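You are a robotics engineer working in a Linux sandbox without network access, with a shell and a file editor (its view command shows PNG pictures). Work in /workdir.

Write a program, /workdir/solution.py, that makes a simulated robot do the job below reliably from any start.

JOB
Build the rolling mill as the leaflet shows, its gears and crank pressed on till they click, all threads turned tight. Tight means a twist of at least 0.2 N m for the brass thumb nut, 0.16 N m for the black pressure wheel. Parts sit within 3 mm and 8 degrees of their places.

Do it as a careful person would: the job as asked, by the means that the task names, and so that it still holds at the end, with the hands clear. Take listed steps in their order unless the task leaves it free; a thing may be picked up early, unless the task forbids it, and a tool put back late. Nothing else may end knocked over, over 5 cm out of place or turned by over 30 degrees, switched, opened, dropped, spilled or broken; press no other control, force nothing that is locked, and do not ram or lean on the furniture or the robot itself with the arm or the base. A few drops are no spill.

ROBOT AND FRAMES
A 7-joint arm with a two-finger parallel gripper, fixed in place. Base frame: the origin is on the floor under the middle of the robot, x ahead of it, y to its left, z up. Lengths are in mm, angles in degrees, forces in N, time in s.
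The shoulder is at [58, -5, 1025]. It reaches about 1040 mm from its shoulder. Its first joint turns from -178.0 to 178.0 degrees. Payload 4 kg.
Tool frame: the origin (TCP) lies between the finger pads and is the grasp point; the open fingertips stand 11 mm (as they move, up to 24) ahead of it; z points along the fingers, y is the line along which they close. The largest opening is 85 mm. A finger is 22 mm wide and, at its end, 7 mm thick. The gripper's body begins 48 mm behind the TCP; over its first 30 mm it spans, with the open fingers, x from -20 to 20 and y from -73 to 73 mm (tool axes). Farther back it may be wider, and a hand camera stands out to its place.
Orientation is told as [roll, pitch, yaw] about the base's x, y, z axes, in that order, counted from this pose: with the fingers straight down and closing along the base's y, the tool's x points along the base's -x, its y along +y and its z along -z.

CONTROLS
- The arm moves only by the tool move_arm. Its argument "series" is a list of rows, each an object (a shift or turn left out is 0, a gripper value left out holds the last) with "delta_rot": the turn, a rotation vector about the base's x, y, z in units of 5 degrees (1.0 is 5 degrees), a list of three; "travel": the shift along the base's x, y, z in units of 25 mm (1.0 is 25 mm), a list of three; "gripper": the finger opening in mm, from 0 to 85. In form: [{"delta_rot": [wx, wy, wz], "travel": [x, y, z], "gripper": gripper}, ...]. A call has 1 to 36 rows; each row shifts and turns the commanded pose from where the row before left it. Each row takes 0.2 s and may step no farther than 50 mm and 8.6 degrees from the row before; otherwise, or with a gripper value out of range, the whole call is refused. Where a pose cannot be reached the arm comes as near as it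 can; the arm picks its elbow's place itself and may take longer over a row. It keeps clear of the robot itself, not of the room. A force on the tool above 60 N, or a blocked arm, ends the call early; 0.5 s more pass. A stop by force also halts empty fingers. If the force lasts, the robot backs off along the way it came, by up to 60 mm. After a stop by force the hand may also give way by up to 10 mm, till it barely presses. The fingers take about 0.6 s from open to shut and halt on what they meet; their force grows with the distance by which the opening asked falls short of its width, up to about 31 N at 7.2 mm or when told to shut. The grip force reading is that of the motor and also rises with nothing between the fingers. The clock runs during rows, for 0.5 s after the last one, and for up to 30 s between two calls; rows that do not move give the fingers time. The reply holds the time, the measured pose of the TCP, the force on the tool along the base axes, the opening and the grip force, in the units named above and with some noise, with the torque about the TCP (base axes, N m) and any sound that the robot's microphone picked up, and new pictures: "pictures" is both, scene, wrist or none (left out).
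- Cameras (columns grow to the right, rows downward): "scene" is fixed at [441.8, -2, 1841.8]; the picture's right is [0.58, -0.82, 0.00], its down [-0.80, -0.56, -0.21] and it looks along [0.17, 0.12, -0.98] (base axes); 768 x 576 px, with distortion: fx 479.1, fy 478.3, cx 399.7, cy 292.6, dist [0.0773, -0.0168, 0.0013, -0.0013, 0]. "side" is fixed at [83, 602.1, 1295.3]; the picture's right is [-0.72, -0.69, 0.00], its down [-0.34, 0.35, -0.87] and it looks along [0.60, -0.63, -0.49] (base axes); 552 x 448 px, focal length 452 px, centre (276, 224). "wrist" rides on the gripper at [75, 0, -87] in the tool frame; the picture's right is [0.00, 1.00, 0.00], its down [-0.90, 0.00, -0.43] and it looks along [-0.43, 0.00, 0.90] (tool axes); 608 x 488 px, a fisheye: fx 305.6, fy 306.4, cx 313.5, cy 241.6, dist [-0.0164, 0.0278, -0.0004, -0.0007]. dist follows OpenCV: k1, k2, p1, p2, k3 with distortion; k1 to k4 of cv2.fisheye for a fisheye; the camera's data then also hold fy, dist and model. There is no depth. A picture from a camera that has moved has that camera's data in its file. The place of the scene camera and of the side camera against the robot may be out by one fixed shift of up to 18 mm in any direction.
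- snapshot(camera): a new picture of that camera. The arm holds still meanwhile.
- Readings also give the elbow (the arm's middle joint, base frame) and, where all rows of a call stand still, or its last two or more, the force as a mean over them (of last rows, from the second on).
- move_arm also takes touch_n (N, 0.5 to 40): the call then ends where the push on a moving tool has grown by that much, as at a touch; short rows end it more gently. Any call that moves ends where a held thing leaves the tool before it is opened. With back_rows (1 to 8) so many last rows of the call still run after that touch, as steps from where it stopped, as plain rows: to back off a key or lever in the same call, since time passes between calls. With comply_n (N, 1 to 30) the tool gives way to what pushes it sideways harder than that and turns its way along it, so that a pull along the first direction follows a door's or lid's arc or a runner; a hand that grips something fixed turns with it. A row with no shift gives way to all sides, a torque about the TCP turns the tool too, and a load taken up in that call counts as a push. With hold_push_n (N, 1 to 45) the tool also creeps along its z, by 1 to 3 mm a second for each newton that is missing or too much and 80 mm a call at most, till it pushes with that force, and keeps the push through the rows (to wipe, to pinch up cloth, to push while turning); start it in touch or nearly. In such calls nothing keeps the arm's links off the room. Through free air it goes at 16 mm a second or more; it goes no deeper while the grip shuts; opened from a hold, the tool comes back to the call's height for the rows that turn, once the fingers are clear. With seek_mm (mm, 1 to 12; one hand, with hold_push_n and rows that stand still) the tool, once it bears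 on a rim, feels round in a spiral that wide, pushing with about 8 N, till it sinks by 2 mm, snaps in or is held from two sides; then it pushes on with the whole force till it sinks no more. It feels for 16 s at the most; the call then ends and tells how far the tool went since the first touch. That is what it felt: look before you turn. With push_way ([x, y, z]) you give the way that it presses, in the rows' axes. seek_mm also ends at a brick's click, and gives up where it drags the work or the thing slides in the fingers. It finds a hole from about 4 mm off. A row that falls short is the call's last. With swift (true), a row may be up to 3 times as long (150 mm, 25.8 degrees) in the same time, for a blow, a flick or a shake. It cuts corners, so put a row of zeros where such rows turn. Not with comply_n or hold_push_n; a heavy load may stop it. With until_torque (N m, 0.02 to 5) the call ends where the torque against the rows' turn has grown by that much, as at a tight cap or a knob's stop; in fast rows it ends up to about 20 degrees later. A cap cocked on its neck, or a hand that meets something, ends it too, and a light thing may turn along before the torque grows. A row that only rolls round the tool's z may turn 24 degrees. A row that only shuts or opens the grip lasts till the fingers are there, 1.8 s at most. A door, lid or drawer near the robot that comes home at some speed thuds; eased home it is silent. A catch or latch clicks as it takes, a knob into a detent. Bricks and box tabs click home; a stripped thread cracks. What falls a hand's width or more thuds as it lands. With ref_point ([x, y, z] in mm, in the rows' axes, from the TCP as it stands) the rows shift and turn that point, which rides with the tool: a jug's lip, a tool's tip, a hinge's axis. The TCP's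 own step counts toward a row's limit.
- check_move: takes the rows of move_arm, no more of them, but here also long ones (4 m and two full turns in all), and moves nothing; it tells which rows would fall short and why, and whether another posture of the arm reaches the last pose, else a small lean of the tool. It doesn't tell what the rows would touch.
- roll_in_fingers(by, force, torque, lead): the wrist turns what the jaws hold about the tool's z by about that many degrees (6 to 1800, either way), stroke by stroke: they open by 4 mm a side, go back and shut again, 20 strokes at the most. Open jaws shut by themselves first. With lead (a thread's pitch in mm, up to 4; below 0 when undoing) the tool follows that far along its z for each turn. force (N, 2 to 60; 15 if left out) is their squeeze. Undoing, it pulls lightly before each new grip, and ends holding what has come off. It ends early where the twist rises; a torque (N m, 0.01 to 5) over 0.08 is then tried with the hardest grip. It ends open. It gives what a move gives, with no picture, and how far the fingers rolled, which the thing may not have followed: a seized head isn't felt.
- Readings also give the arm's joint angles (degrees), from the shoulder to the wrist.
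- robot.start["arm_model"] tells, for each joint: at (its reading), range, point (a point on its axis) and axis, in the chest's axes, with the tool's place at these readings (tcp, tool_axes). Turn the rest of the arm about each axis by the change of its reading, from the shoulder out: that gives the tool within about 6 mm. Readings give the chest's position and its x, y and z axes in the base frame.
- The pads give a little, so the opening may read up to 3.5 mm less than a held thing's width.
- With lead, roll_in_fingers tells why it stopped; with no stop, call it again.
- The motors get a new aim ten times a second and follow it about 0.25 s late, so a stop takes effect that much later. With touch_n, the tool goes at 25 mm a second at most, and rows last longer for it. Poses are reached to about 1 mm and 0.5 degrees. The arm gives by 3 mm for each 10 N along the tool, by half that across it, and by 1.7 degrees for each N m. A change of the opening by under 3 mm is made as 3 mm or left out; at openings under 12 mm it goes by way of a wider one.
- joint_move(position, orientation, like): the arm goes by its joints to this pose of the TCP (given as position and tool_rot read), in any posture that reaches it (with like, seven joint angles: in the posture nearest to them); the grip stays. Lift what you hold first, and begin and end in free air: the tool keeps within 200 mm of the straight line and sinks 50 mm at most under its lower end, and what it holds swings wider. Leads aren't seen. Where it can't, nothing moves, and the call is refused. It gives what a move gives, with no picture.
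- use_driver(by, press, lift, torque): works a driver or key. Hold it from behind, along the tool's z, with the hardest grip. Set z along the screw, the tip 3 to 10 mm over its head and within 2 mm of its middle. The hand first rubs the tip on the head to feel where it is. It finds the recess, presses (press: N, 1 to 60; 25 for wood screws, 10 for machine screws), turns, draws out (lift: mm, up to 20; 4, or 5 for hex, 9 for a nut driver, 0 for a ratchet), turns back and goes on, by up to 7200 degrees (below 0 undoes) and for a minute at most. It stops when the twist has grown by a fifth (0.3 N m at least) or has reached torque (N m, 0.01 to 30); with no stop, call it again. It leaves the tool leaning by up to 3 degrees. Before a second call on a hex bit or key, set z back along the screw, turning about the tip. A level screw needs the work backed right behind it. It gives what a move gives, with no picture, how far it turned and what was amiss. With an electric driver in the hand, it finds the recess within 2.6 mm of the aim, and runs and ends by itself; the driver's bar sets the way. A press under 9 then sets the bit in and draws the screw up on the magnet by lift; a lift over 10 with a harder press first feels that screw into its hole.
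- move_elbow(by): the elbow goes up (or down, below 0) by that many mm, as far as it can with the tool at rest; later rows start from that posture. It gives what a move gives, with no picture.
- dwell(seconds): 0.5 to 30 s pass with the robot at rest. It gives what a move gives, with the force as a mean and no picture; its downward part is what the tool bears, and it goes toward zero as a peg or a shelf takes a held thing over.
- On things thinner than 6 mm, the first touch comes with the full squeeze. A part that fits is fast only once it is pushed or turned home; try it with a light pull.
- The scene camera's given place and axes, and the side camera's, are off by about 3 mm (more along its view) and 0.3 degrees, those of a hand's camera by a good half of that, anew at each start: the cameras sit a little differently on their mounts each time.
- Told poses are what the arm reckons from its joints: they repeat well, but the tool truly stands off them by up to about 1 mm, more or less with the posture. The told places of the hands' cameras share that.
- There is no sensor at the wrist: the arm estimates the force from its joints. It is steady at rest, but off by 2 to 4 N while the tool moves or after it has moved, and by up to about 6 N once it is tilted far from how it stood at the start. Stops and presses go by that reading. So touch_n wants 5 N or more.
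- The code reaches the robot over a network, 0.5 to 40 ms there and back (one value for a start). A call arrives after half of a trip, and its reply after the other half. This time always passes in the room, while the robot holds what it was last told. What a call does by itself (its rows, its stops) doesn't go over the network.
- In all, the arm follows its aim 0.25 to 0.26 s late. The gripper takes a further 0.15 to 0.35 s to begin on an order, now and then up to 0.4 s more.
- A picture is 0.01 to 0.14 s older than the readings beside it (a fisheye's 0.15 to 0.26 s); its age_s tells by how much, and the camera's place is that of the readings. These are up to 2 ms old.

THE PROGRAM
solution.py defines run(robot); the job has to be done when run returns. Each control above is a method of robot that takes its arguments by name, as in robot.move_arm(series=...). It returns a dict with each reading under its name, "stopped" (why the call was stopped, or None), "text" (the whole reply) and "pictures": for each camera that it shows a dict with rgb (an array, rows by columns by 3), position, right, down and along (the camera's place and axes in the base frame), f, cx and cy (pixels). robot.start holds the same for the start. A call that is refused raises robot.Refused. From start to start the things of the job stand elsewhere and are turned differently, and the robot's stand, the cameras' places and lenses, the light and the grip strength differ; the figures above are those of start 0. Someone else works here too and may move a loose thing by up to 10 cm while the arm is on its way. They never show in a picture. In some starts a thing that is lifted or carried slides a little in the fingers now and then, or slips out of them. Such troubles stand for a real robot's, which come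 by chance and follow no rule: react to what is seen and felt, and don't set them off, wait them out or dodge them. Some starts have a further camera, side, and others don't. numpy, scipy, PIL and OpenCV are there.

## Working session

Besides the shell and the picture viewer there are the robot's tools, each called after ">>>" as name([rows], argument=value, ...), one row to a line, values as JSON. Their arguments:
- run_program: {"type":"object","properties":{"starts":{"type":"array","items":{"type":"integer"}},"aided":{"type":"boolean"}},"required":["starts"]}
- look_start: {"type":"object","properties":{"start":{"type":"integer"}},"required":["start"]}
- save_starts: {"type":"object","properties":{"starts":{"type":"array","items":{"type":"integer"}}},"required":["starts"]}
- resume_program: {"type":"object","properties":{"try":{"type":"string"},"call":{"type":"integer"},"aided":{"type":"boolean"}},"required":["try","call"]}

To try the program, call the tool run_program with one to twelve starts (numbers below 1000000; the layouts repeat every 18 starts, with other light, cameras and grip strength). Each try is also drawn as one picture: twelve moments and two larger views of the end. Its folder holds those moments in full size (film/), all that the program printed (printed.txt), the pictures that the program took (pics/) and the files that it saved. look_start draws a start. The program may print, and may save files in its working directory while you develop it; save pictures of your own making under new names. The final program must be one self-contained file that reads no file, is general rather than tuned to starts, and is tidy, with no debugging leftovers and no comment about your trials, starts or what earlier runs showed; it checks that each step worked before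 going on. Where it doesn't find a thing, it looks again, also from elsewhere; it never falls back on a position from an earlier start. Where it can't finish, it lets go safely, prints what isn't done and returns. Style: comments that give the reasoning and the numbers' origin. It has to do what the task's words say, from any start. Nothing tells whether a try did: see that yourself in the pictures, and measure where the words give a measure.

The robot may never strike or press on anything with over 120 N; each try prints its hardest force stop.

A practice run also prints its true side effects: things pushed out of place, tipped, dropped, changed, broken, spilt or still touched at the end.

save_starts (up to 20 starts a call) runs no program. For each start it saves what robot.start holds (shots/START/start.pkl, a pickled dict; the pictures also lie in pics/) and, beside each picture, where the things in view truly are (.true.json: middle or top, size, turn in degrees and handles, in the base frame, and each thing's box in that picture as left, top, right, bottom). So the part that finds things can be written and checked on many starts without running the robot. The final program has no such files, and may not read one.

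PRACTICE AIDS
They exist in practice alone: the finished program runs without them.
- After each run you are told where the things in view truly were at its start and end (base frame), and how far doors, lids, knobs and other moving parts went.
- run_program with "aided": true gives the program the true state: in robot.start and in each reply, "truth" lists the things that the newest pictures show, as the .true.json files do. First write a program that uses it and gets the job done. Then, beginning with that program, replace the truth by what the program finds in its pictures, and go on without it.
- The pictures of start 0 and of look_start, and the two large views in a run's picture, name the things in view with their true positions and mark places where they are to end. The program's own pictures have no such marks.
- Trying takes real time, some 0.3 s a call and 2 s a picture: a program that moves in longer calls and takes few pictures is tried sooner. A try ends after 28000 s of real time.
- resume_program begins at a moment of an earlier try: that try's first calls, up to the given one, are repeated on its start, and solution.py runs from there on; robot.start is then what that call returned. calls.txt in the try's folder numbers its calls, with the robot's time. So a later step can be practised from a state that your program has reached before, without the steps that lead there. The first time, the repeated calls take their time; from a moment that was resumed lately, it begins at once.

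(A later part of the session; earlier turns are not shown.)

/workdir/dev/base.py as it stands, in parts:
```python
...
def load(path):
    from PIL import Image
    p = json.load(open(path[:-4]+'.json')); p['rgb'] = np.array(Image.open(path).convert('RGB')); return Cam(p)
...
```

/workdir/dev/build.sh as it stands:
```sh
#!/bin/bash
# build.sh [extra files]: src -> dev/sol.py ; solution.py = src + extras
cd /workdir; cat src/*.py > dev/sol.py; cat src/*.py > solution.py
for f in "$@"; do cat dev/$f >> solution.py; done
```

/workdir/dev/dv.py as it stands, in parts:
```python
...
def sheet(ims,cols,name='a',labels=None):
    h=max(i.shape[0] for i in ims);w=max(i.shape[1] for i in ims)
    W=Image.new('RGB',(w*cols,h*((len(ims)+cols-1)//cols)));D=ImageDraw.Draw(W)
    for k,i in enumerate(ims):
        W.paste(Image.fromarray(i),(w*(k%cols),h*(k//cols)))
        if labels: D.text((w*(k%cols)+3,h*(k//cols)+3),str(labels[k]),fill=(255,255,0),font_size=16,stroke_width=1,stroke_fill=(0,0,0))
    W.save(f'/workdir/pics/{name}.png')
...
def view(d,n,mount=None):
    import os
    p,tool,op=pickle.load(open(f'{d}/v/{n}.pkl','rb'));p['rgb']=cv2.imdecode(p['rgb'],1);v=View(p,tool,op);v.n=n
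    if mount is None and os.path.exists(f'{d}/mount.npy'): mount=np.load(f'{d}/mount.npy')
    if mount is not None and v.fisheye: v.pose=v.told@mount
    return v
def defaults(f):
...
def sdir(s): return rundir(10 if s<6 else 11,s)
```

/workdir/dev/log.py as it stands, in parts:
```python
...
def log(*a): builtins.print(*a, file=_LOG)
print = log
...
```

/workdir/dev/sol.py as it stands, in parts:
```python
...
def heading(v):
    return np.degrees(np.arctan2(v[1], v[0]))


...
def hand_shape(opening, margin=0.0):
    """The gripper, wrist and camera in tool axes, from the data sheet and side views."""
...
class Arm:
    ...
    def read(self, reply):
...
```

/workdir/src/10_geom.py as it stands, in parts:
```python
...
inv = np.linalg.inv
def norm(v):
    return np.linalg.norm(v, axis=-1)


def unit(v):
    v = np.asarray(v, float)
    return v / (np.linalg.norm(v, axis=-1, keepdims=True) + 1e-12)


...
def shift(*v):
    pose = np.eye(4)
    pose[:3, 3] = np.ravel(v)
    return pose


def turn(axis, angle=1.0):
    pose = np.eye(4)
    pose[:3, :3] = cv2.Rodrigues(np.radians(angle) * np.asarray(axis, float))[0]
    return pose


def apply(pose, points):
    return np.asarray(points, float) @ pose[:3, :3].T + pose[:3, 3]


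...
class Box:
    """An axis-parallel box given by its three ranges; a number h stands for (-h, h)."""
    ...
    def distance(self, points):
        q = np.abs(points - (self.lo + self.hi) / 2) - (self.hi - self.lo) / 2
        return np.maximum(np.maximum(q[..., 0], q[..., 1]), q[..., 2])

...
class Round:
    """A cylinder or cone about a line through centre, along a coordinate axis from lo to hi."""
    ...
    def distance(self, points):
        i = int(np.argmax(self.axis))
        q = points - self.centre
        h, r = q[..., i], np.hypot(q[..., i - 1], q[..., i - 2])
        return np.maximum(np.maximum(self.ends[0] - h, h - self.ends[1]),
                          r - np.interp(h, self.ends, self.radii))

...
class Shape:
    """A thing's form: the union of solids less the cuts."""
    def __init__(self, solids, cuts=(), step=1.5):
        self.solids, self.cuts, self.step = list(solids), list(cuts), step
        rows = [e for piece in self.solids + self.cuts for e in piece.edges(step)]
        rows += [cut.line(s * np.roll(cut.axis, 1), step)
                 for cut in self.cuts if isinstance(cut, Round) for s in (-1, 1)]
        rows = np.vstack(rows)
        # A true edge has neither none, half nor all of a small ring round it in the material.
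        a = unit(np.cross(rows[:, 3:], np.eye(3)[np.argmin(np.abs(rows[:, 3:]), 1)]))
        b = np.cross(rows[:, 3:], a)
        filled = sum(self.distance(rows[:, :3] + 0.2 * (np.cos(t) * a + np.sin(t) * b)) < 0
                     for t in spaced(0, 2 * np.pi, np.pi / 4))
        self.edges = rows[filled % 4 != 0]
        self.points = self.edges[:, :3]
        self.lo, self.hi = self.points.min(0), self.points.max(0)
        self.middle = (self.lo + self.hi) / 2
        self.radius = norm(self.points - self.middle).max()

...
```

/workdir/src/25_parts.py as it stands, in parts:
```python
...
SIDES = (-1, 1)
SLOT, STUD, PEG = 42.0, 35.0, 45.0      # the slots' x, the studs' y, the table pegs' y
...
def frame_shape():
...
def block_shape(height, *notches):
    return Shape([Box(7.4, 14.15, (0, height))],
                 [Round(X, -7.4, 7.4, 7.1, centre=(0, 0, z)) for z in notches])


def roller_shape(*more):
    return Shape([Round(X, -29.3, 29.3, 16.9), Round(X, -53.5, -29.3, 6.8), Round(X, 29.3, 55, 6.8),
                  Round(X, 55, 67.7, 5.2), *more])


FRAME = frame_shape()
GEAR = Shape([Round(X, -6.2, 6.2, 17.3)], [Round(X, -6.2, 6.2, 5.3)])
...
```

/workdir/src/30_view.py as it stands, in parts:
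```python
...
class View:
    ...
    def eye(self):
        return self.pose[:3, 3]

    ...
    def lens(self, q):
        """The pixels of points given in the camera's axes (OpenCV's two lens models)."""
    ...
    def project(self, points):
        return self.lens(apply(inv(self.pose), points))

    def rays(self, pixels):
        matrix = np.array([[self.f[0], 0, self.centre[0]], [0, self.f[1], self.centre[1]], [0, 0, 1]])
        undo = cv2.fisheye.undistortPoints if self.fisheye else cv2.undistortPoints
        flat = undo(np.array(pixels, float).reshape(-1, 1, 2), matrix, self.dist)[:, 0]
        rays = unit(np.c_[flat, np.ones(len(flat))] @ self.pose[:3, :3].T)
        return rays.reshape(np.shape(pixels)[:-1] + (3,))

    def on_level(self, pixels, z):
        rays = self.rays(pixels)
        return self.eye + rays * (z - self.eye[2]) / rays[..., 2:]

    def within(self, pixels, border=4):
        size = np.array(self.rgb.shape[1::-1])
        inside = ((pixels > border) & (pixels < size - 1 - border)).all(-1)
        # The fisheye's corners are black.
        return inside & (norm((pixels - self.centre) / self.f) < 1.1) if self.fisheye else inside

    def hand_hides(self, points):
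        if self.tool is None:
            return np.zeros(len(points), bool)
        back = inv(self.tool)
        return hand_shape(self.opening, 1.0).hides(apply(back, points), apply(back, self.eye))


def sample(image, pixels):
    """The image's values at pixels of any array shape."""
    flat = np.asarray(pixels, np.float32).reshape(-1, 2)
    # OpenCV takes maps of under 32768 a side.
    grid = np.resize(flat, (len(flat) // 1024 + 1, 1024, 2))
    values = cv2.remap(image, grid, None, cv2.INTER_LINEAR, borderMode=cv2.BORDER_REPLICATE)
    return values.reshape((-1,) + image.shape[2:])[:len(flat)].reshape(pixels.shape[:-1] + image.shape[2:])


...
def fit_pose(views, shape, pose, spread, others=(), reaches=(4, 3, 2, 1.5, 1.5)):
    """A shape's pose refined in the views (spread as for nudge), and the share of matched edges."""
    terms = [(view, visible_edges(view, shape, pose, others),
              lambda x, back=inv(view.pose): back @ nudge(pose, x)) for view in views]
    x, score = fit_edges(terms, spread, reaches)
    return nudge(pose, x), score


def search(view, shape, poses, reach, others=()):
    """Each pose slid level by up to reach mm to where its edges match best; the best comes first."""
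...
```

View /workdir/pics/a.png

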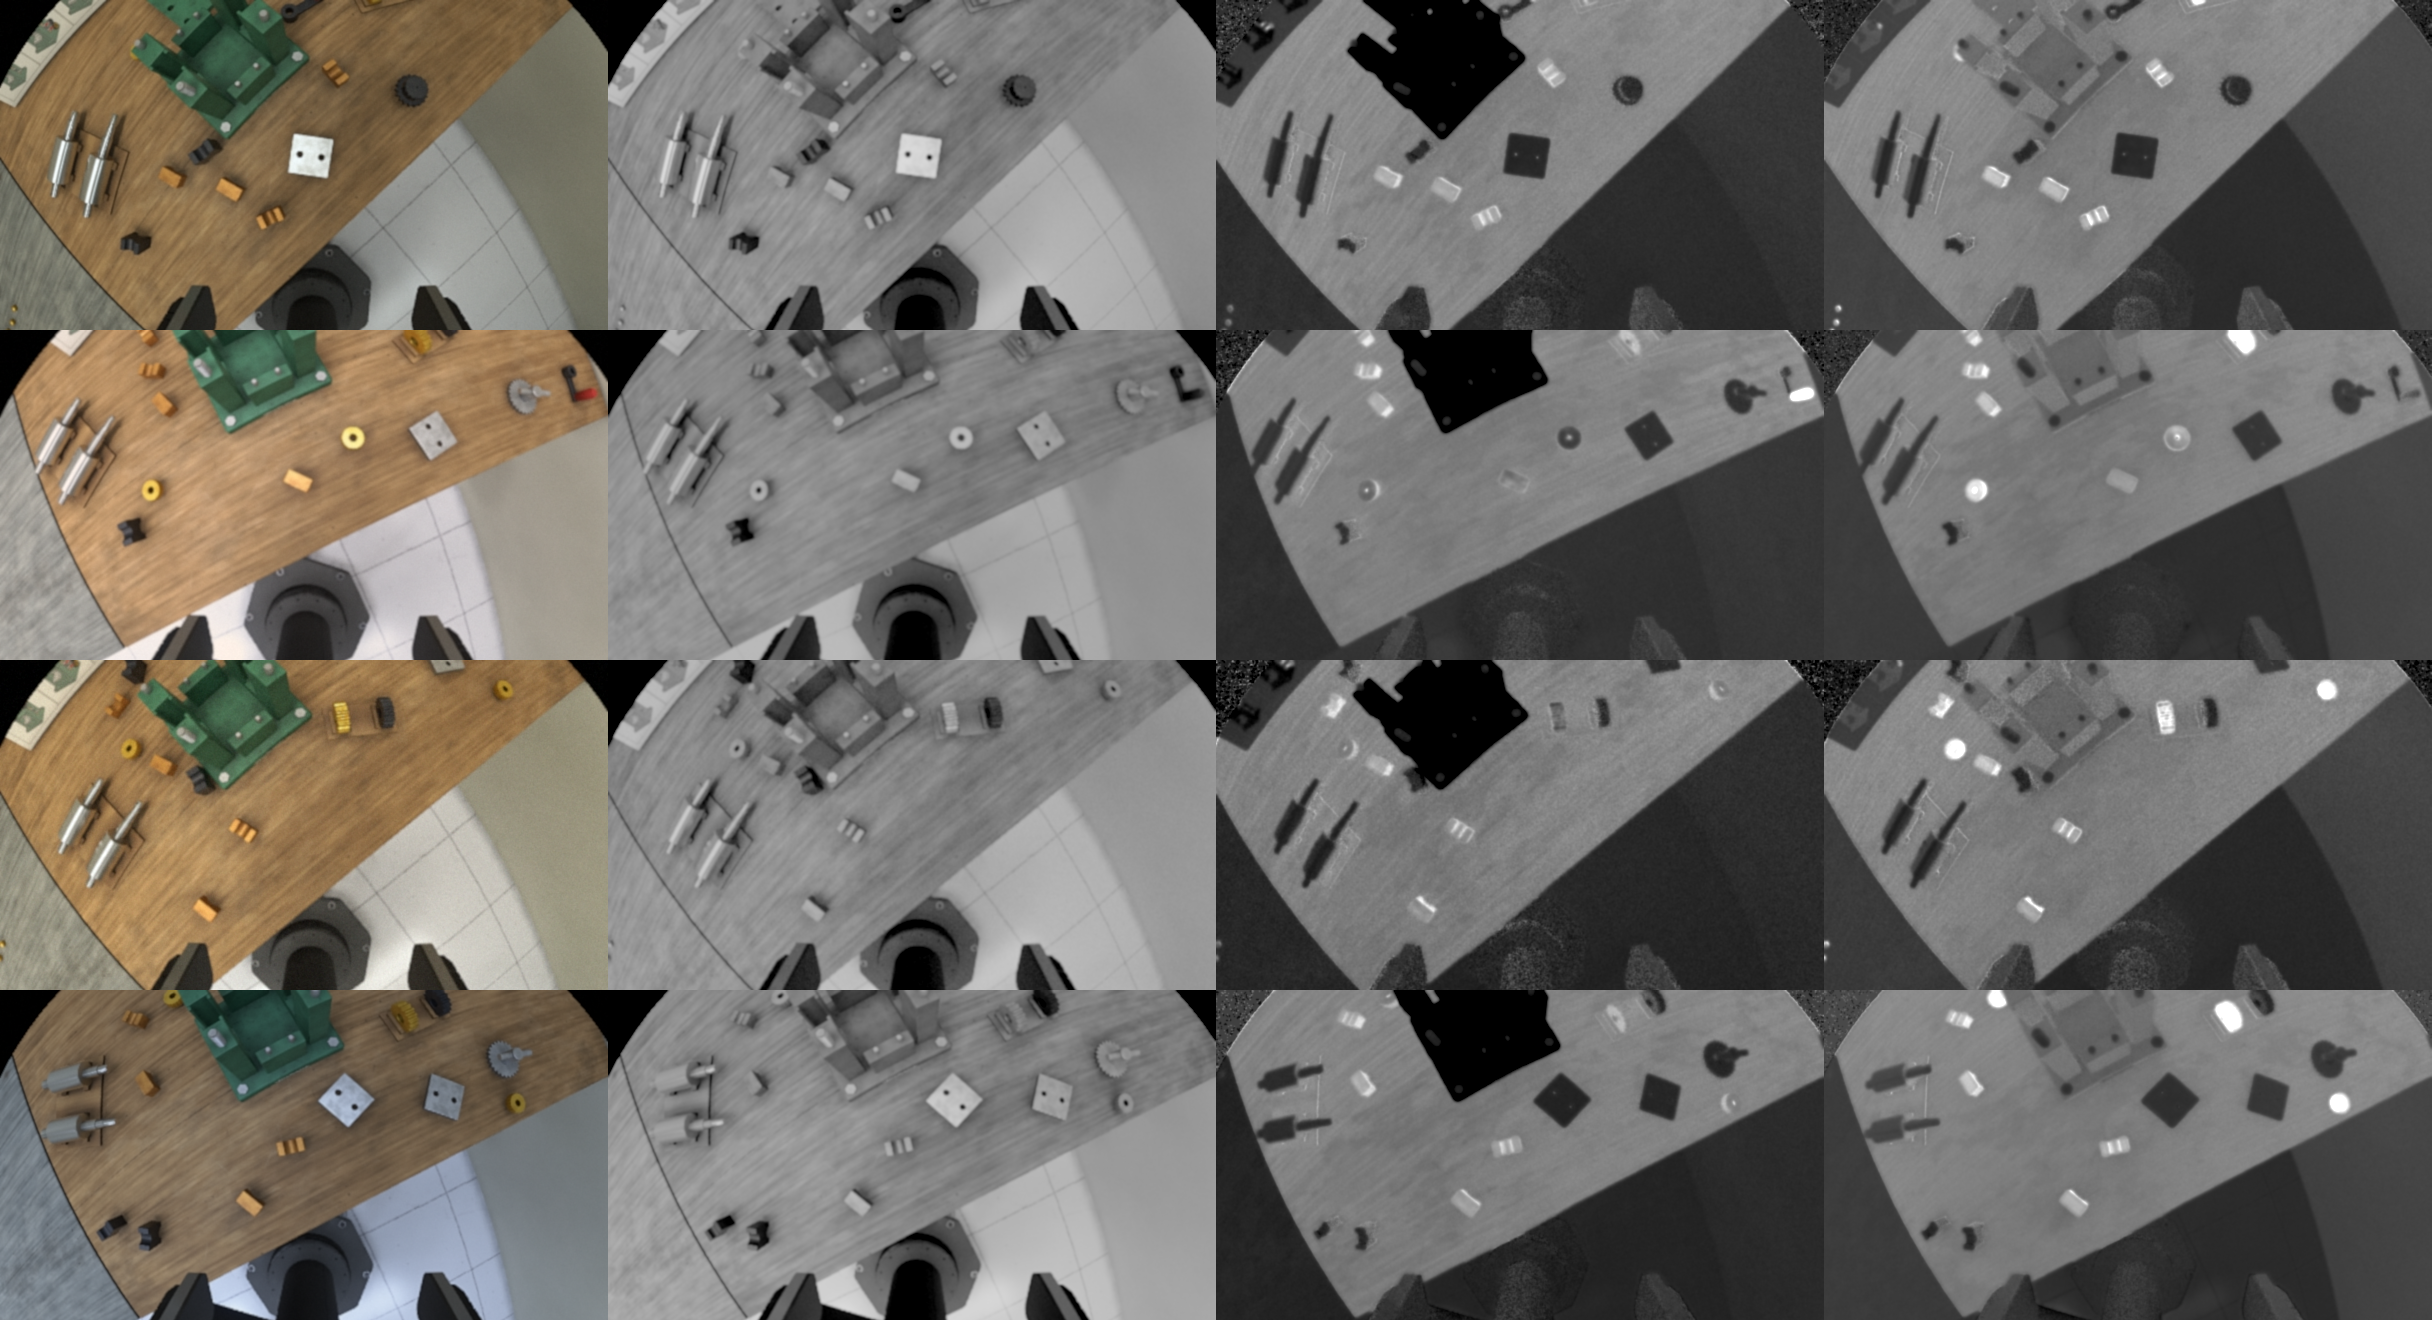

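```bash
cd /workdir; python - <<'E'
p='src/25_parts.py';s=open(p).read()
s=s[:s.index('FRAME = frame_shape()')]
s+='''class Kind:
    """A sort of thing: its form and colour, how many the kit has and how it may lie.

    The first of its rests is the way it is laid out, raised by the height of its stand; the
    others, turned by the given falls, are how it can come to lie once it has tipped over.
    """

    def __init__(self, name, count, colour, shape, axis=None, half_turn=False, raised=0.0, falls=()):
        self.name, self.count, self.colour, self.shape, self.axis = name, count, colour, shape, axis
        self.twins = [np.eye(4)] + [turn(Z, 180)] * half_turn
        self.rests = [shift(0, 0, raised)]
        for fall in falls:
            self.rests.append(shift(0, 0, -apply(fall, shape.points)[:, 2].min()) @ fall)

    def yaws(self, rest, step):
        """The turns about the vertical under which it looks different."""
        if self.axis is not None and abs(rest[2, :3] @ self.axis) > 0.99:
            return [0.0]
        return np.arange(0, 180 if len(self.twins) > 1 and abs(rest[2, 2]) > 0.99 else 360, step)


FRAME = frame_shape()
GREEN, RED, BLACK, STEEL, BRASS, BRONZE, WOOD, OTHER = range(8)
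AS_IS, ON_FACE, ON_END, OVER = np.eye(4), turn(Y, 90), turn(X, 90), turn(X, 180)
GEAR = Shape([Round(X, -6.2, 6.2, 17.3)], [Round(X, -6.2, 6.2, 5.3)])

LOWER = Kind("lower bearing", 2, BRONZE, block_shape(19, 19), None, True, falls=(ON_FACE, ON_END, OVER))
UPPER = Kind("upper bearing", 2, BRONZE, block_shape(19, 0), None, True, falls=(ON_FACE, ON_END, OVER))
SPACER = Kind("spacer", 2, BLACK, block_shape(34.5, 0, 34.5), None, True, falls=(ON_FACE, ON_END))
LONG = Kind("long roller", 1, STEEL, roller_shape(Round(X, 67.7, 84.5, 3.8)), X, raised=23, falls=(AS_IS,))
SHORT = Kind("short roller", 1, STEEL, roller_shape(), X, raised=23, falls=(AS_IS,))
TABLE = Kind("steel table", 2, STEEL, Shape(
    [Box(22, 21.8, (0, 9.5))], [Round(Z, 0, 9.5, 3.3, centre=(s * 12, 0, 0)) for s in SIDES]), None, True)
PLATE = Kind("top plate", 1, GREEN, Shape(
    [Box(53, 44, (0, 8.5)), Round(Z, 8.5, 18.2, 13), Round(Z, 18.2, 36, 3.1)],
    [Round(Z, 0, 8.5, 4.1, centre=(s * SLOT, t * STUD, 0)) for s in SIDES for t in (-1, 0, 1)]), None, True)
NUT = Kind("thumb nut", 2, BRASS, Shape([Round(Z, 0, 15.5, 12.1)], [Round(Z, 0, 15.5, 4.15)]), Z,
           falls=(ON_FACE,))
WHEEL = Kind("pressure wheel", 2, BLACK, Shape(
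    [Round(Z, 0, 11.6, 3.7), Round(Z, 11.6, 22, 7.8), Round(Z, 22, 30, 18.5), Round(Z, 30, 44, 13.1)]), Z,
    falls=(turn(Y, 108), turn(Y, 56), OVER))
TEE = Kind("centre gear", 1, STEEL, Shape(
    [Round(Z, 0, 7.5, 24.5), Round(Z, 7.5, 38, 8), Round(X, -26, 26, 3.4, centre=(0, 0, 31))]), None, True,
    falls=(turn(X, 118), turn(X, 118) @ turn(Z, 19), turn(X, 118) @ turn(Z, -19), OVER))
BLACK_GEAR = Kind("black gear", 1, BLACK, GEAR, X, True, raised=23, falls=(ON_FACE, AS_IS))
BRASS_GEAR = Kind("brass gear", 1, BRASS, GEAR, X, True, raised=23, falls=(ON_FACE, AS_IS))
CRANK = Kind("crank", 1, RED, Shape(
    [Round(Z, 0, 14.5, 9.9), Box((0, 46), 6, (0, 4)), Round(Z, 4, 43.5, 7.4, centre=(39, 0, 0))],
    [Round(Z, 0, 14.5, 4.6)]), falls=(turn(X, 90), turn(X, -90), turn(Y, 215)))
BLOCK = Kind("wooden block", 1, WOOD, Shape(
    [Box(55, 18, (0, 16))], [Round(Z, 3, 16, 4.2, centre=(s * 32, 0, 0)) for s in SIDES]), None, True)
PARTS = (LOWER, UPPER, SPACER, LONG, SHORT, TABLE, PLATE, NUT, WHEEL, TEE, BLACK_GEAR, BRASS_GEAR, CRANK)


class Thing:
    def __init__(self, kind, pose):
        self.kind, self.shape, self.pose = kind, kind.shape, pose
        self.loose = True

    @property
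    def middle(self):
        return apply(self.pose, self.shape.middle)
'''
open(p,'w').write(s)

p='src/10_geom.py';s=open(p).read()
s=s.replace('''        self.points = self.edges[:, :3]
''','''        self.points = self.edges[:, :3]
        self.hulls = [np.vstack(solid.edges(4 * step))[:, :3] for solid in self.solids]
''')
s=s.replace("self.hulls = [np.vstack(solid.edges(4 * step))[:, :3] for solid in self.solids]","self.hulls = [np.vstack(solid.edges(step))[:, :3] for solid in self.solids]")
open(p,'w').write(s)

p='src/30_view.py';s=open(p).read()
s=s.replace('''    def hand_hides(self, points):''','''    def cover(self, shape, pose):
        """The mask of the pixels that a shape covers, its cuts included."""
        mask = np.zeros(self.rgb.shape[:2], np.uint8)
        for hull in shape.hulls:
            q = apply(inv(self.pose) @ pose, hull)
            q = q[q[:, 2] > 20]
            if len(q) > 2:
                corners = cv2.convexHull(np.round(self.lens(q) * 8).astype(np.int32))
                cv2.fillConvexPoly(mask, corners, 1, shift=3)
        return mask > 0

    @functools.cached_property
    def open_pixels(self):
        """The mask of the pixels that show the room rather than the hand or the lens's rim."""
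        mask = self.within(np.indices(self.rgb.shape[:2])[::-1].transpose(1, 2, 0))
        return mask if self.tool is None else mask & ~self.cover(hand_shape(self.opening, 1.0), self.tool)

    def hand_hides(self, points):''')
s=s.replace('''def sample(image, pixels):''','''def grow(mask, by):
    return cv2.dilate(mask.astype(np.uint8), np.ones((2 * by + 1, 2 * by + 1))) > 0


def sample(image, pixels):''')
open(p,'w').write(s)
E
cat > src/50_bench.py <<'E'


# ---------------------------------------------------------------- finding things

def tint(logs):
    """Brightness, red over green and green over blue from the logarithms of R, G and B."""
    return np.stack([logs[..., 1], logs[..., 0] - logs[..., 1], logs[..., 1] - logs[..., 2]], -1)


class Bench:
    """What is known of the table top, the mill and the things round it."""

    def __init__(self, mill):
        self.mill, self.level = mill, mill[2, 3]
        self.things, self.fixtures = [], []
        self.area = Box((-330, 530), (-240, 400), 1e3)      # until the table's edges are seen
        self.wood = None

    def solids(self, *but):
        return [(FRAME, self.mill)] + [(t.shape, t.pose) for t in self.things if t not in but]

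    def occluders(self, view, point, *but):
        """The solids that stand near the line of sight to a point."""
        way = unit(view.eye - point)
        return [(shape, pose) for shape, pose in self.solids(*but)
                if norm(np.cross(apply(pose, shape.middle) - point, way)) < shape.radius + 30]

    def colours(self, view):
        """Each pixel's colour class. Colours are taken relative to the wood nearby, which takes
        out the light's and the camera's cast; the bounds lie midway between the materials."""
        if not hasattr(view, "colours"):
            tints = tint(2 * np.log(view.image))
            if self.wood is None:
                ring = [self.mill @ turn(Z, angle) @ [radius, 0, 0, 1]
                        for angle in range(0, 360, 5) for radius in (110, 130, 150)]
                pixels = view.project(np.array(ring)[:, :3])
                self.wood = np.median(sample(tints, pixels[view.within(pixels)]), 0)
            small = tints[::4, ::4]
            wooden = view.open_pixels[::4, ::4] & (norm((small - self.wood) / [1.5, 0.08, 0.13]) < 1)
            wooden = wooden.astype(np.float32)[..., None].repeat(3, 2)
            sums, counts = (sum(w * cv2.GaussianBlur(m, (0, 0), s) for s, w in ((7, 1), (30, 0.02)))
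                            for m in (wooden * small, wooden))
            view.tints = tints - cv2.resize((sums + 1e-5 * self.wood) / (counts + 1e-5), tints.shape[1::-1])
            light, red, yellow = view.tints.transpose(2, 0, 1)
            glare = (light > 0.25) & (yellow > -0.03)
            view.colours = np.select(
                [red < -0.33, (red > 0.35) & (red > yellow),
                 (light < -0.9) & (yellow < 0.2) | (light < -0.25) & (red + yellow < -0.2),
                 red + yellow < -0.25,
                 (yellow - 2.5 * red > 0.12) & ((yellow > 0.25) | glare),
                 (red > 0.05) & (yellow > 0.1) | glare, abs(light) < 0.4], range(OTHER), OTHER).astype(np.uint8)
        return view.colours

    def painted(self, view, kind):
        """The mask of the pixels that have a kind's colours; dark steel may pass for black."""
        also = {RED: (BLACK,), STEEL: (BLACK,), BLACK: (STEEL,)}.get(kind.colour, ())
        return np.isin(self.colours(view), (kind.colour,) + also)

    def unexplained(self, view, *but):
        taken = np.any([view.cover(shape, pose) for shape, pose in self.solids(*but)], 0)
        return view.open_pixels & ~grow(taken, 2)

    def overlap(self, view, kind, pose, free):
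        """The share of its outline that has its colour, less the share of a band round it that has."""
        inside, painted = view.cover(kind.shape, pose), self.painted(view, kind)
        band = grow(inside, 5) & ~grow(inside, 2) & free
        if (inside & free).sum() < 0.4 * inside.sum() or not band.any():
            return None
        return painted[inside & free].mean() - painted[band].mean()

    def blobs(self, view, free):
        """Patches of the parts' colours on the table: (colour, middle of what they show, mask)."""
        for colour in range(WOOD):
            mask = cv2.morphologyEx((free & (self.colours(view) == colour)).astype(np.uint8),
                                    cv2.MORPH_OPEN, np.ones((4, 4)))
            count, labels, stats, centres = cv2.connectedComponentsWithStats(grow(mask, 1).astype(np.uint8))
            for k in range(1, count):
                point = view.on_level(centres[k], self.level + 15)
                area = stats[k, cv2.CC_STAT_AREA] * (norm(point - view.eye) / view.f[0]) ** 2
                # The least that a part shows is the crank handle's end, 170 square mm.
                if 130 < area < 20000 and view.rays(centres[k])[2] < -0.55 and self.on_table(point):
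                    yield colour, point, np.nonzero(labels == k)

    def on_table(self, point, margin=0.0):
        return (self.area.distance(apply(inv(self.mill), point)) < -margin
                and all(shape.distance(apply(inv(pose), point)) > margin for shape, pose in self.fixtures[:1]))

    def identify(self, view, point, options, views, free):
        """The best (score, thing) among the (kind, rest) options for a patch seen at a point."""
        views = sorted((v for v in views if v is not view and v.within(v.project(point), 15)
                        and sample(free[v].astype(np.float32), v.project(point[None]))[0] > 0.9),
                       key=lambda v: norm(v.eye - point))
        views = [view] + views[:2]
        others = self.occluders(view, point)
        found = []
        for kind, rest in options:
            # Of the crank, the patch is its red handle.
            seen = kind.shape.hulls[-1].mean(0) if kind is CRANK else kind.shape.points.mean(0)
            height = apply(rest, seen)[2]
            middle = view.on_level(view.project(point), self.level + height)
            poses = [shift(middle) @ turn(Z, yaw) @ shift(-apply(rest, seen)) @ rest
                     for yaw in kind.yaws(rest, 15 if kind.shape.radius < 40 else 7.5)]
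            for pose in search(view, kind.shape, poses, 6 + 0.35 * kind.shape.radius, others)[:3]:
                pose, edges = fit_pose(views, kind.shape, pose, [5, 5, 0, 0, 0, 8], [(FRAME, self.mill)])
                shares = [self.overlap(v, kind, pose, free[v]) for v in views]
                shares = [share for share in shares if share is not None]
                found.append((edges + np.mean(shares or [0]), Thing(kind, pose)))
        self.last = found
        return max(found, key=lambda entry: entry[0], default=(0, None))
E
cd dev; ./build.sh; python - <<'E'
s=open('dv.py').read()
s=s.replace("v.pose=v.told@mount\n","v.pose=v.told@mount if '/01[01]_'.replace('[01]',d.split('/0')[-1][1]) in d and d.split('/0')[-1][:2] in ('10','11') else v.tool@mount\n")
open('dv.py','w').write(s)
E
cat > t.py <<'E'
from dv import *
ims=[];P=np.array([(0,160,0),(255,0,0),(0,0,0),(200,200,255),(255,255,0),(255,120,0),(120,90,60),(255,0,255)],np.uint8)
for s,n in ((0,10),(3,8),(9,11),(13,8),(4,8),(7,9),(16,9),(12,6)):
    d=sdir(s);B=Bench(np.load(d+'/F2.npy'));B.colours(view(d,3));v=view(d,n)
    c=P[B.colours(v)];c[~B.unexplained(v)]//=2
    ims+=[v.rgb[:380],c[:380]]
sheet(ims,4)
E
python t.py
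```

```text
(no output)
```

View /workdir/pics/a.png

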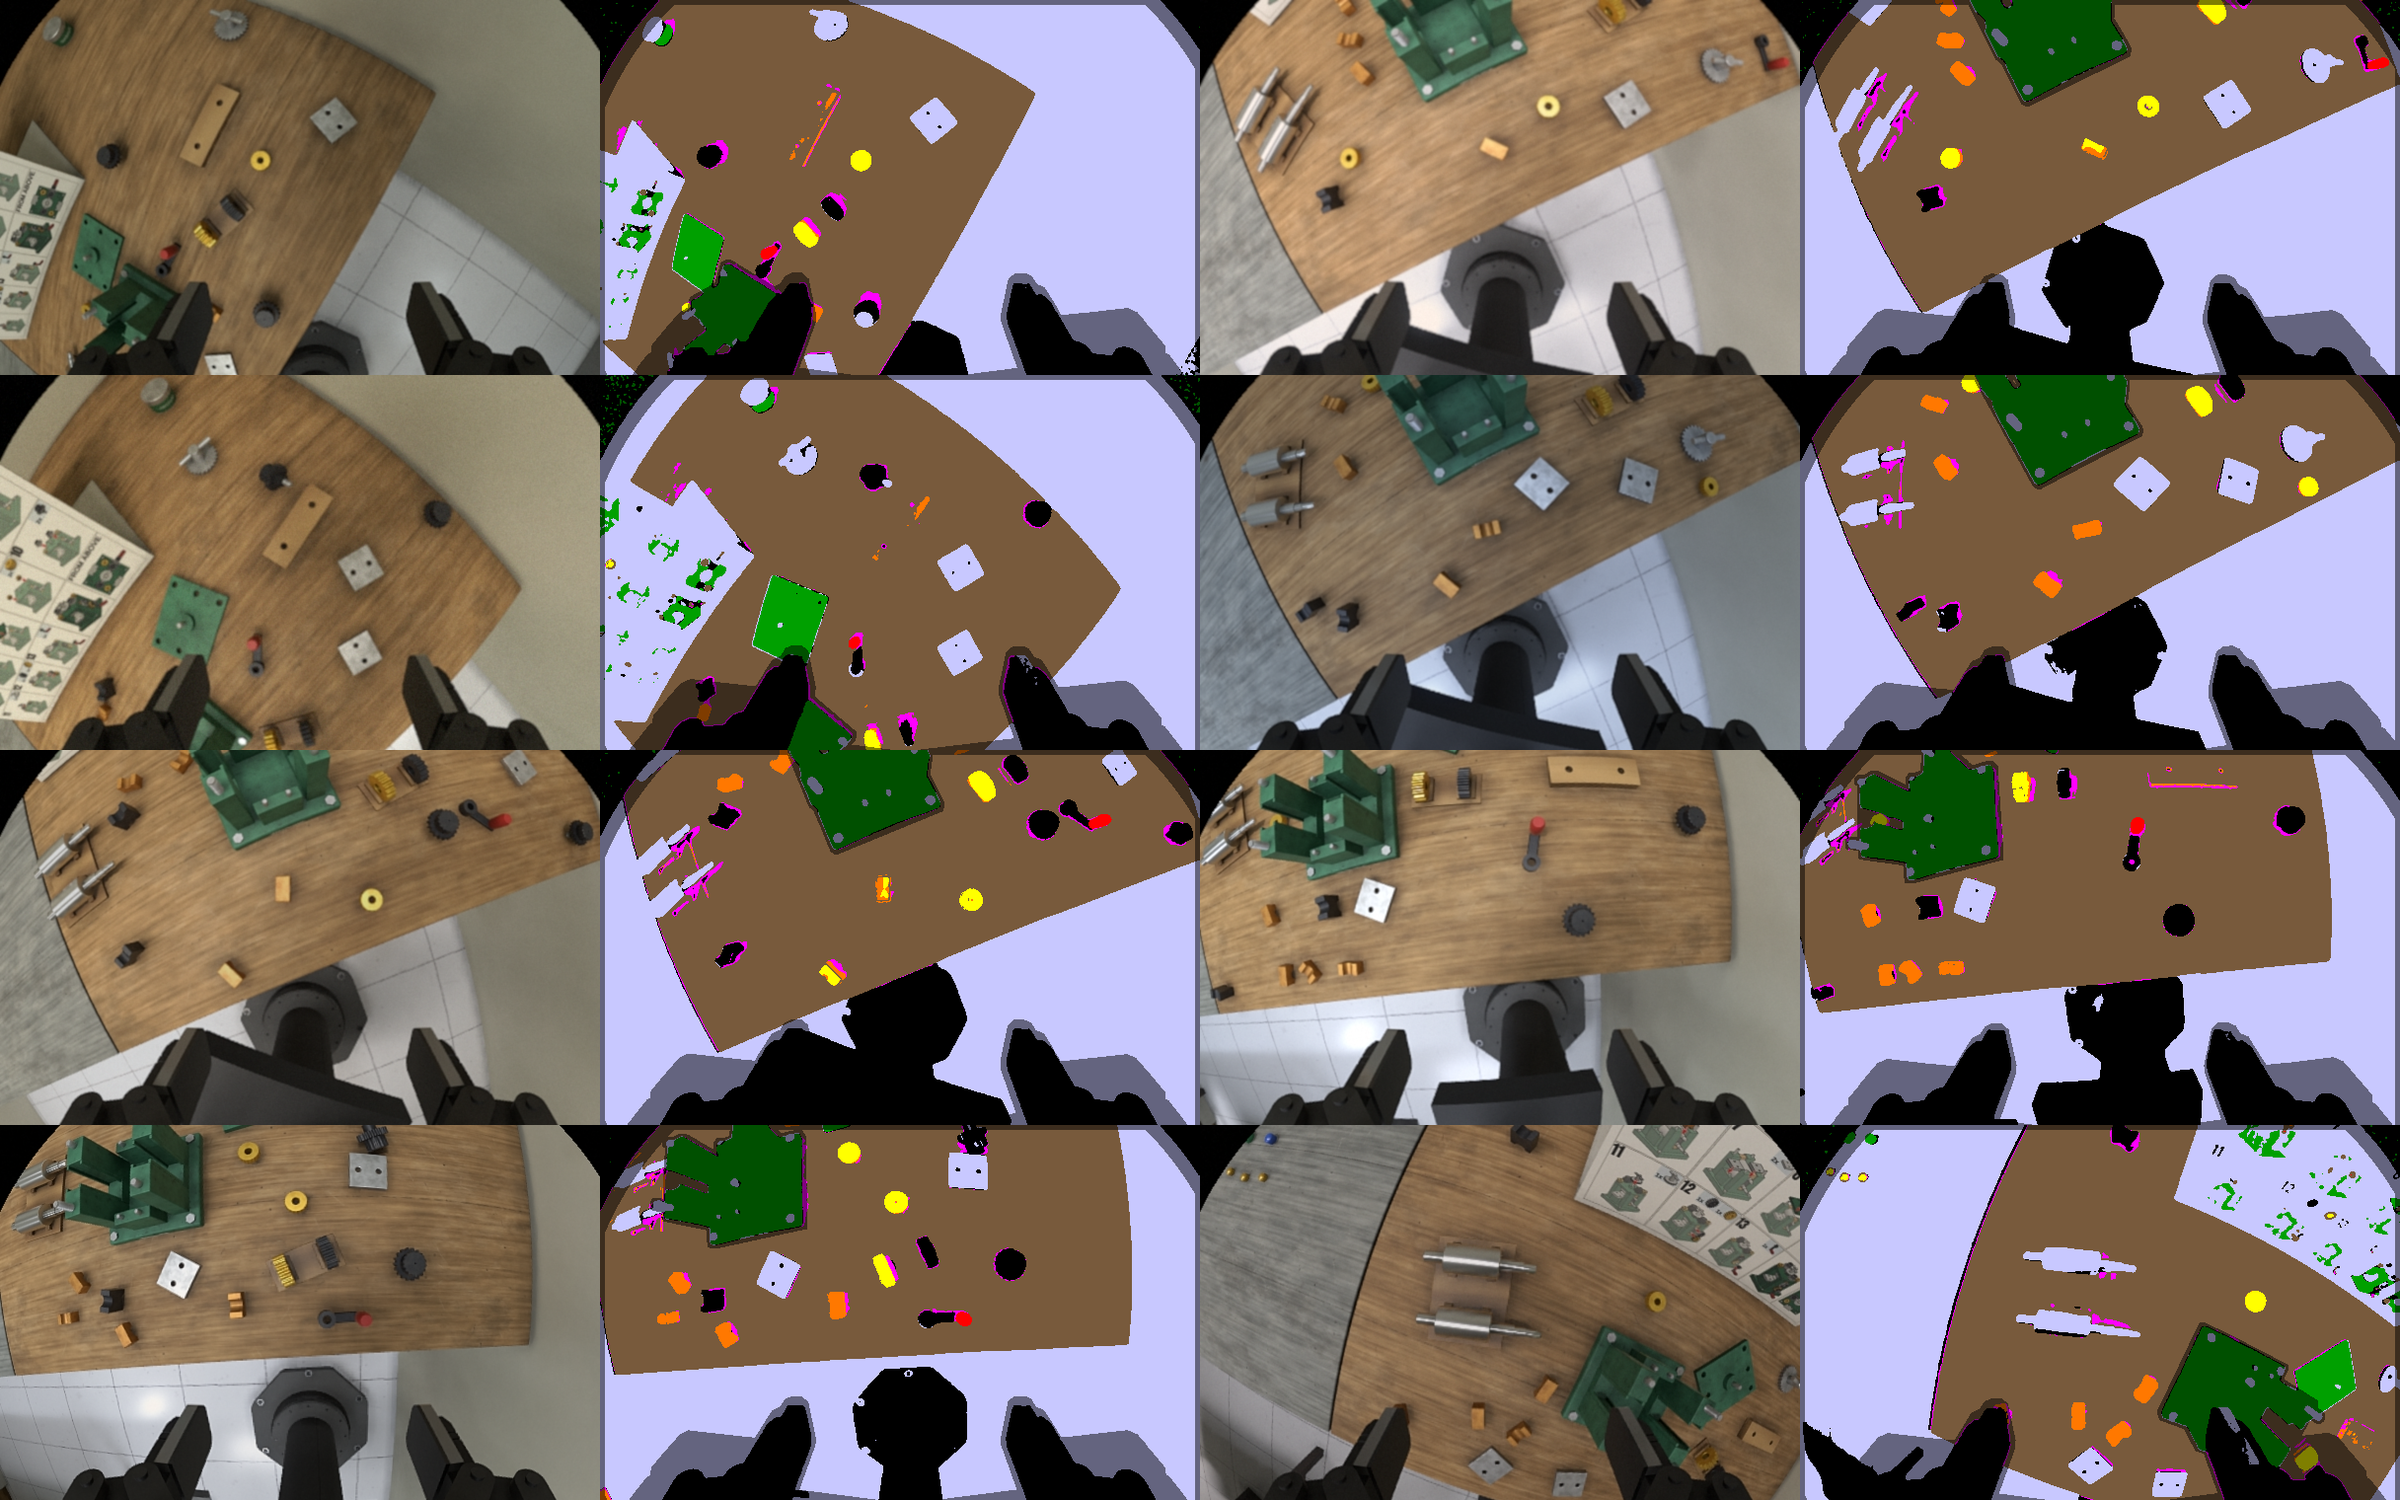

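```bash
cd /workdir; python - <<'E'
p='src/25_parts.py';s=open(p).read()
s=s.replace("GREEN, RED, BLACK, STEEL, BRASS, BRONZE, WOOD, OTHER = range(8)","GREEN, RED, BLACK, STEEL, BRASS, BRONZE, GLARE, WOOD, OTHER = range(9)")
open(p,'w').write(s)
p='src/50_bench.py';s=open(p).read()
s=s.replace('''            glare = (light > 0.25) & (yellow > -0.03)
''','')
s=s.replace('''                 red + yellow < -0.25,
                 (yellow - 2.5 * red > 0.12) & ((yellow > 0.25) | glare),
                 (red > 0.05) & (yellow > 0.1) | glare, abs(light) < 0.4], range(OTHER), OTHER).astype(np.uint8)''','''                 red + yellow < -0.25, (yellow - 2.5 * red > 0.15) & (yellow > 0.25),
                 (red > 0.05) & (yellow > 0.1), (light > 0.28) & (yellow > -0.1), abs(light) < 0.4],
                range(OTHER), OTHER).astype(np.uint8)''')
s=s.replace('''        also = {RED: (BLACK,), STEEL: (BLACK,), BLACK: (STEEL,)}.get(kind.colour, ())
        return np.isin(self.colours(view), (kind.colour,) + also)''','''        also = {RED: BLACK, STEEL: BLACK, BLACK: STEEL, BRASS: GLARE, BRONZE: GLARE}.get(kind.colour)
        return (self.colours(view) == kind.colour) | (self.colours(view) == also)''')
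s=s.replace('''        for colour in range(WOOD):
            mask = cv2.morphologyEx((free & (self.colours(view) == colour)).astype(np.uint8),
                                    cv2.MORPH_OPEN, np.ones((4, 4)))''','''        pixels = np.indices(free.shape)[::-1, 1::3, 1::3].transpose(1, 2, 0)
        table = self.on_table(view.on_level(pixels, self.level), 3) & (view.rays(pixels)[..., 2] < -0.5)
        free = free & (cv2.resize(table.astype(np.uint8), free.shape[::-1]) > 0)
        for colour in range(GLARE):
            mask = free & np.isin(self.colours(view), [colour] + [GLARE] * (colour in (BRASS, BRONZE)))
            mask = cv2.morphologyEx(mask.astype(np.uint8), cv2.MORPH_OPEN, np.ones((5, 5)))''')
s=s.replace('''                if 130 < area < 20000 and view.rays(centres[k])[2] < -0.55 and self.on_table(point):''','''                if 130 < area < 20000:''')
s=s.replace('''    def on_table(self, point, margin=0.0):
        return (self.area.distance(apply(inv(self.mill), point)) < -margin
                and all(shape.distance(apply(inv(pose), point)) > margin for shape, pose in self.fixtures[:1]))
''','''    def on_table(self, points, margin=0.0):
        """Which points lie over the table, short of its edges and of the leaflet."""
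        inside = self.area.distance(apply(inv(self.mill), points)) < -margin
        behind = Box(215, (0, 1e3), 1e3).distance(apply(inv(self.leaflet), points)) < margin
        return inside & ~behind

    def map_table(self, views):
        """Finds the table's edges and the leaflet's foot from where the views show bare wood."""
        grid = np.stack(np.meshgrid(np.arange(-600.0, 800, 4), np.arange(-400.0, 700, 4), 0), -1)[:, :, 0]
        seen, wooden = np.zeros((2,) + grid.shape[:2])
        for view in views:
            points = apply(self.mill, grid)
            masks = np.dstack([self.unexplained(view), self.colours(view) == WOOD]).astype(np.float32)
            free, wood = (sample(masks, view.project(points)) > 0.5).transpose(2, 0, 1)
            free &= unit(view.eye - points)[..., 2] > 0.5
            seen, wooden = seen + free, wooden + (free & wood)
        labels, _ = ndimage.label(ndimage.binary_opening(wooden > 0.2 * seen, iterations=2))
        top = labels == np.argmax(np.bincount(labels[labels > 0]))
        lo, hi = np.percentile(grid[top], (0.2, 99.8), axis=0)
        self.area = Box((lo[0] - 2, hi[0] + 2), (lo[1] - 2, hi[1] + 2), 1e3)
        # The leaflet hides a stretch of the table that is wider than any part, 140 mm.
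        hidden = ~top & (self.area.distance(grid * [1, 0, 1]) < 0) & (grid[..., 1] > 80)
        hidden = cv2.morphologyEx(hidden.astype(np.uint8), cv2.MORPH_OPEN, np.ones((35, 35))) > 0
        columns = np.flatnonzero(hidden.any(0))
        rim = grid[hidden.argmax(0)[columns], columns]
        lines = [shift(point) @ turn(Z, yaw) for point in rim[::3] for yaw in range(-30, 31)
                 if abs(point[0]) < 150]
        foot = max(lines, key=lambda line: (abs(apply(inv(line), rim)[:, 1]) < 4).sum())
        along, off, _ = apply(inv(foot), rim).T
        self.leaflet = self.mill @ foot @ shift(np.median(along[abs(off) < 5]), 0, 0)

    def find_block(self, views):
        """The wooden block has the table's colour, but shows two dark holes 64 mm apart."""
        found = []
        for view in views:
            light = np.where(self.colours(view) >= BRONZE, view.tints[..., 0], 0).astype(np.float32)
            dark = (cv2.medianBlur(cv2.GaussianBlur(light, (0, 0), 5), 5) - cv2.GaussianBlur(light, (0, 0), 1.5))
            peaks = (dark == cv2.dilate(dark, np.ones((9, 9)))) & (dark > 0.15) & self.unexplained(view)
            holes = [view.on_level(pixel[::-1], self.level + 15) for pixel in np.argwhere(peaks)]
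            holes = [hole for hole in holes if self.on_table(hole) and norm(hole - view.eye) < 480]
            for a, b in itertools.combinations(holes, 2):
                if abs(norm(a - b) - 64) < 3:
                    pose = shift((a + b) / 2 - 15 * Z) @ turn(Z, heading(a - b))
                    found.append(fit_pose([view], BLOCK.shape, pose, [3, 3, 0, 0, 0, 3]))
        pose, score = max(found, key=lambda entry: entry[1], default=(None, 0))
        if score > 0.4:
            self.things.append(Thing(BLOCK, pose))
            self.things[-1].score = score

    def missing(self):
        return [kind for kind in PARTS if sum(t.kind is kind for t in self.things) < kind.count]

    def take_stock(self, views):
        """Names the patches that no known thing accounts for: first the parts that plainly lie
        as laid out, then, of the kinds still missing, also doubtful and fallen ones."""
        for rests, least in ((1, 1.45), (None, 1.3), (None, 1.05)):
            options = [(kind, rest) for kind in self.missing() for rest in kind.rests[:rests]]
            if not options:
                break
            free = {view: self.unexplained(view) for view in views}
            patches = [(view, *blob) for view in views for blob in self.blobs(view, free[view])]
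            new = []
            for view, colour, point, pixels in sorted(patches, key=lambda p: self.remoteness(p[0], p[2])):
                if free[view][pixels].mean() < 0.45:
                    continue
                score, thing = self.identify(view, point, [o for o in options if o[0].colour == colour], views, free)
                if score > least:
                    thing.score = score; thing.alt = max([s for s, t in self.last if t.kind is not thing.kind] or [0])
                    new.append(thing)
                    free = {v: mask & ~grow(v.cover(thing.shape, thing.pose), 2) for v, mask in free.items()}
            for thing in sorted(new, key=lambda t: -t.score):
                if thing.kind in self.missing():
                    self.things.append(thing)

    def remoteness(self, view, point):
        """A point's distance from the camera, with more added the less is seen of its surroundings."""
        if not hasattr(view, "clear"):
            view.clear = (view.open_pixels & ~view.cover(FRAME, self.mill)).astype(np.float32)
        ring = [point + 30 * turn(Z, angle)[:3, 0] for angle in range(0, 360, 45)]
        return norm(point - view.eye) + 400 * (1 - sample(view.clear, view.project(ring)).mean())
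''')
s=s.replace('''        self.wood = None
''','''        self.leaflet = mill @ shift(0, 140, 0)
        self.wood = None
''')
s=s.replace("key=lambda v: norm(v.eye - point))","key=lambda v: self.remoteness(v, point))")
open(p,'w').write(s)
E
cd dev; ./build.sh; cat >> dv.py <<'E'
def ortho(B,vs,sc=1.25,lab=True):
    g=np.stack(np.meshgrid(np.arange(-400,600,sc),np.arange(380,-280,-sc),8),-1)[:,:,0];P=apply(B.mill,g);out=np.zeros(g.shape,np.uint8);best=np.full(g.shape[:2],1e9)
    for v in vs:
        px=v.project(P).astype(np.float32);ok=cv2.remap((v.open_pixels&~v.cover(FRAME,B.mill)).astype(np.uint8),px,None,0)>0
        d=np.where(ok,norm(P-v.eye),1e9);m=d<best;best[m]=d[m];out[m]=cv2.remap(v.rgb,px,None,1)[m]
    f=lambda p:((apply(inv(B.mill),p)[...,:2]-[-400,380])*[1,-1]/sc).astype(int)
    for t in B.things:
        for q in f(apply(t.pose,t.shape.points[::3])): cv2.circle(out,tuple(q.tolist()),0,(0,255,255))
        cv2.putText(out,t.kind.name[:5],tuple((f(t.middle)+[-15,-16]).tolist()),0,.38,(255,255,255),1,16)
    lo,hi=B.area.lo,B.area.hi;cv2.polylines(out,[f(apply(B.mill,[[lo[0],lo[1],0],[hi[0],lo[1],0],[hi[0],hi[1],0],[lo[0],hi[1],0]]))],1,(255,0,0));cv2.polylines(out,[f(apply(B.leaflet,[[-210,0,0],[210,0,0]]))],0,(255,0,0),2)
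    return out
E
cat > t.py <<'E'
from dv import *
import sys,time
cv2.setNumThreads(1)
for s in range(int(sys.argv[1]),18,2):
    t0=time.time();d=sdir(s);vs=[view(d,n) for n in range(3,len(glob.glob(d+'/v/*'))+1)];B=Bench(np.load(d+'/F2.npy'))
    B.map_table(vs);B.take_stock(vs);B.find_block(vs);L=inv(B.mill)@B.leaflet
    w=sorted([t for t in B.things if t.kind is not BLOCK],key=lambda t:t.score);m=min(w,key=lambda t:t.score-t.alt)
    print(s,B.area.lo[:2],B.area.hi[:2],L[:2,3].round(),round(heading(L[:3,0])),'MISS',[k.name for k in B.missing()],[(t.kind.name[:5],round(float(t.score),2)) for t in w[:2]+B.things[-1:]],m.kind.name[:5],'%.2f'%(m.score-m.alt),'%.0fs'%(time.time()-t0))
    Image.fromarray(ortho(B,vs)).save(f'/tmp/o{s}.png')
    pickle.dump((B.mill,B.area.lo,B.area.hi,B.leaflet,[(t.kind.name,t.pose) for t in B.things]),open(f'/workdir/dev/layout{s}.pkl','wb'))
E
export OMP_NUM_THREADS=1; (python t.py 0 > /tmp/a0 & python t.py 1 > /tmp/a1; wait); sort -n /tmp/a0 /tmp/a1; python -c "
from dv import *
sheet([np.array(Image.open(f'/tmp/o{s}.png')) for s in range(9)],3,labels=range(9));sheet([np.array(Image.open(f'/tmp/o{s}.png')) for s in range(9,18)],3,'b',labels=range(9,18))"
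```

```text
Still running in the background as job /tmp/bash_jobs.1000/c78eb979718a (pid 2643).
```

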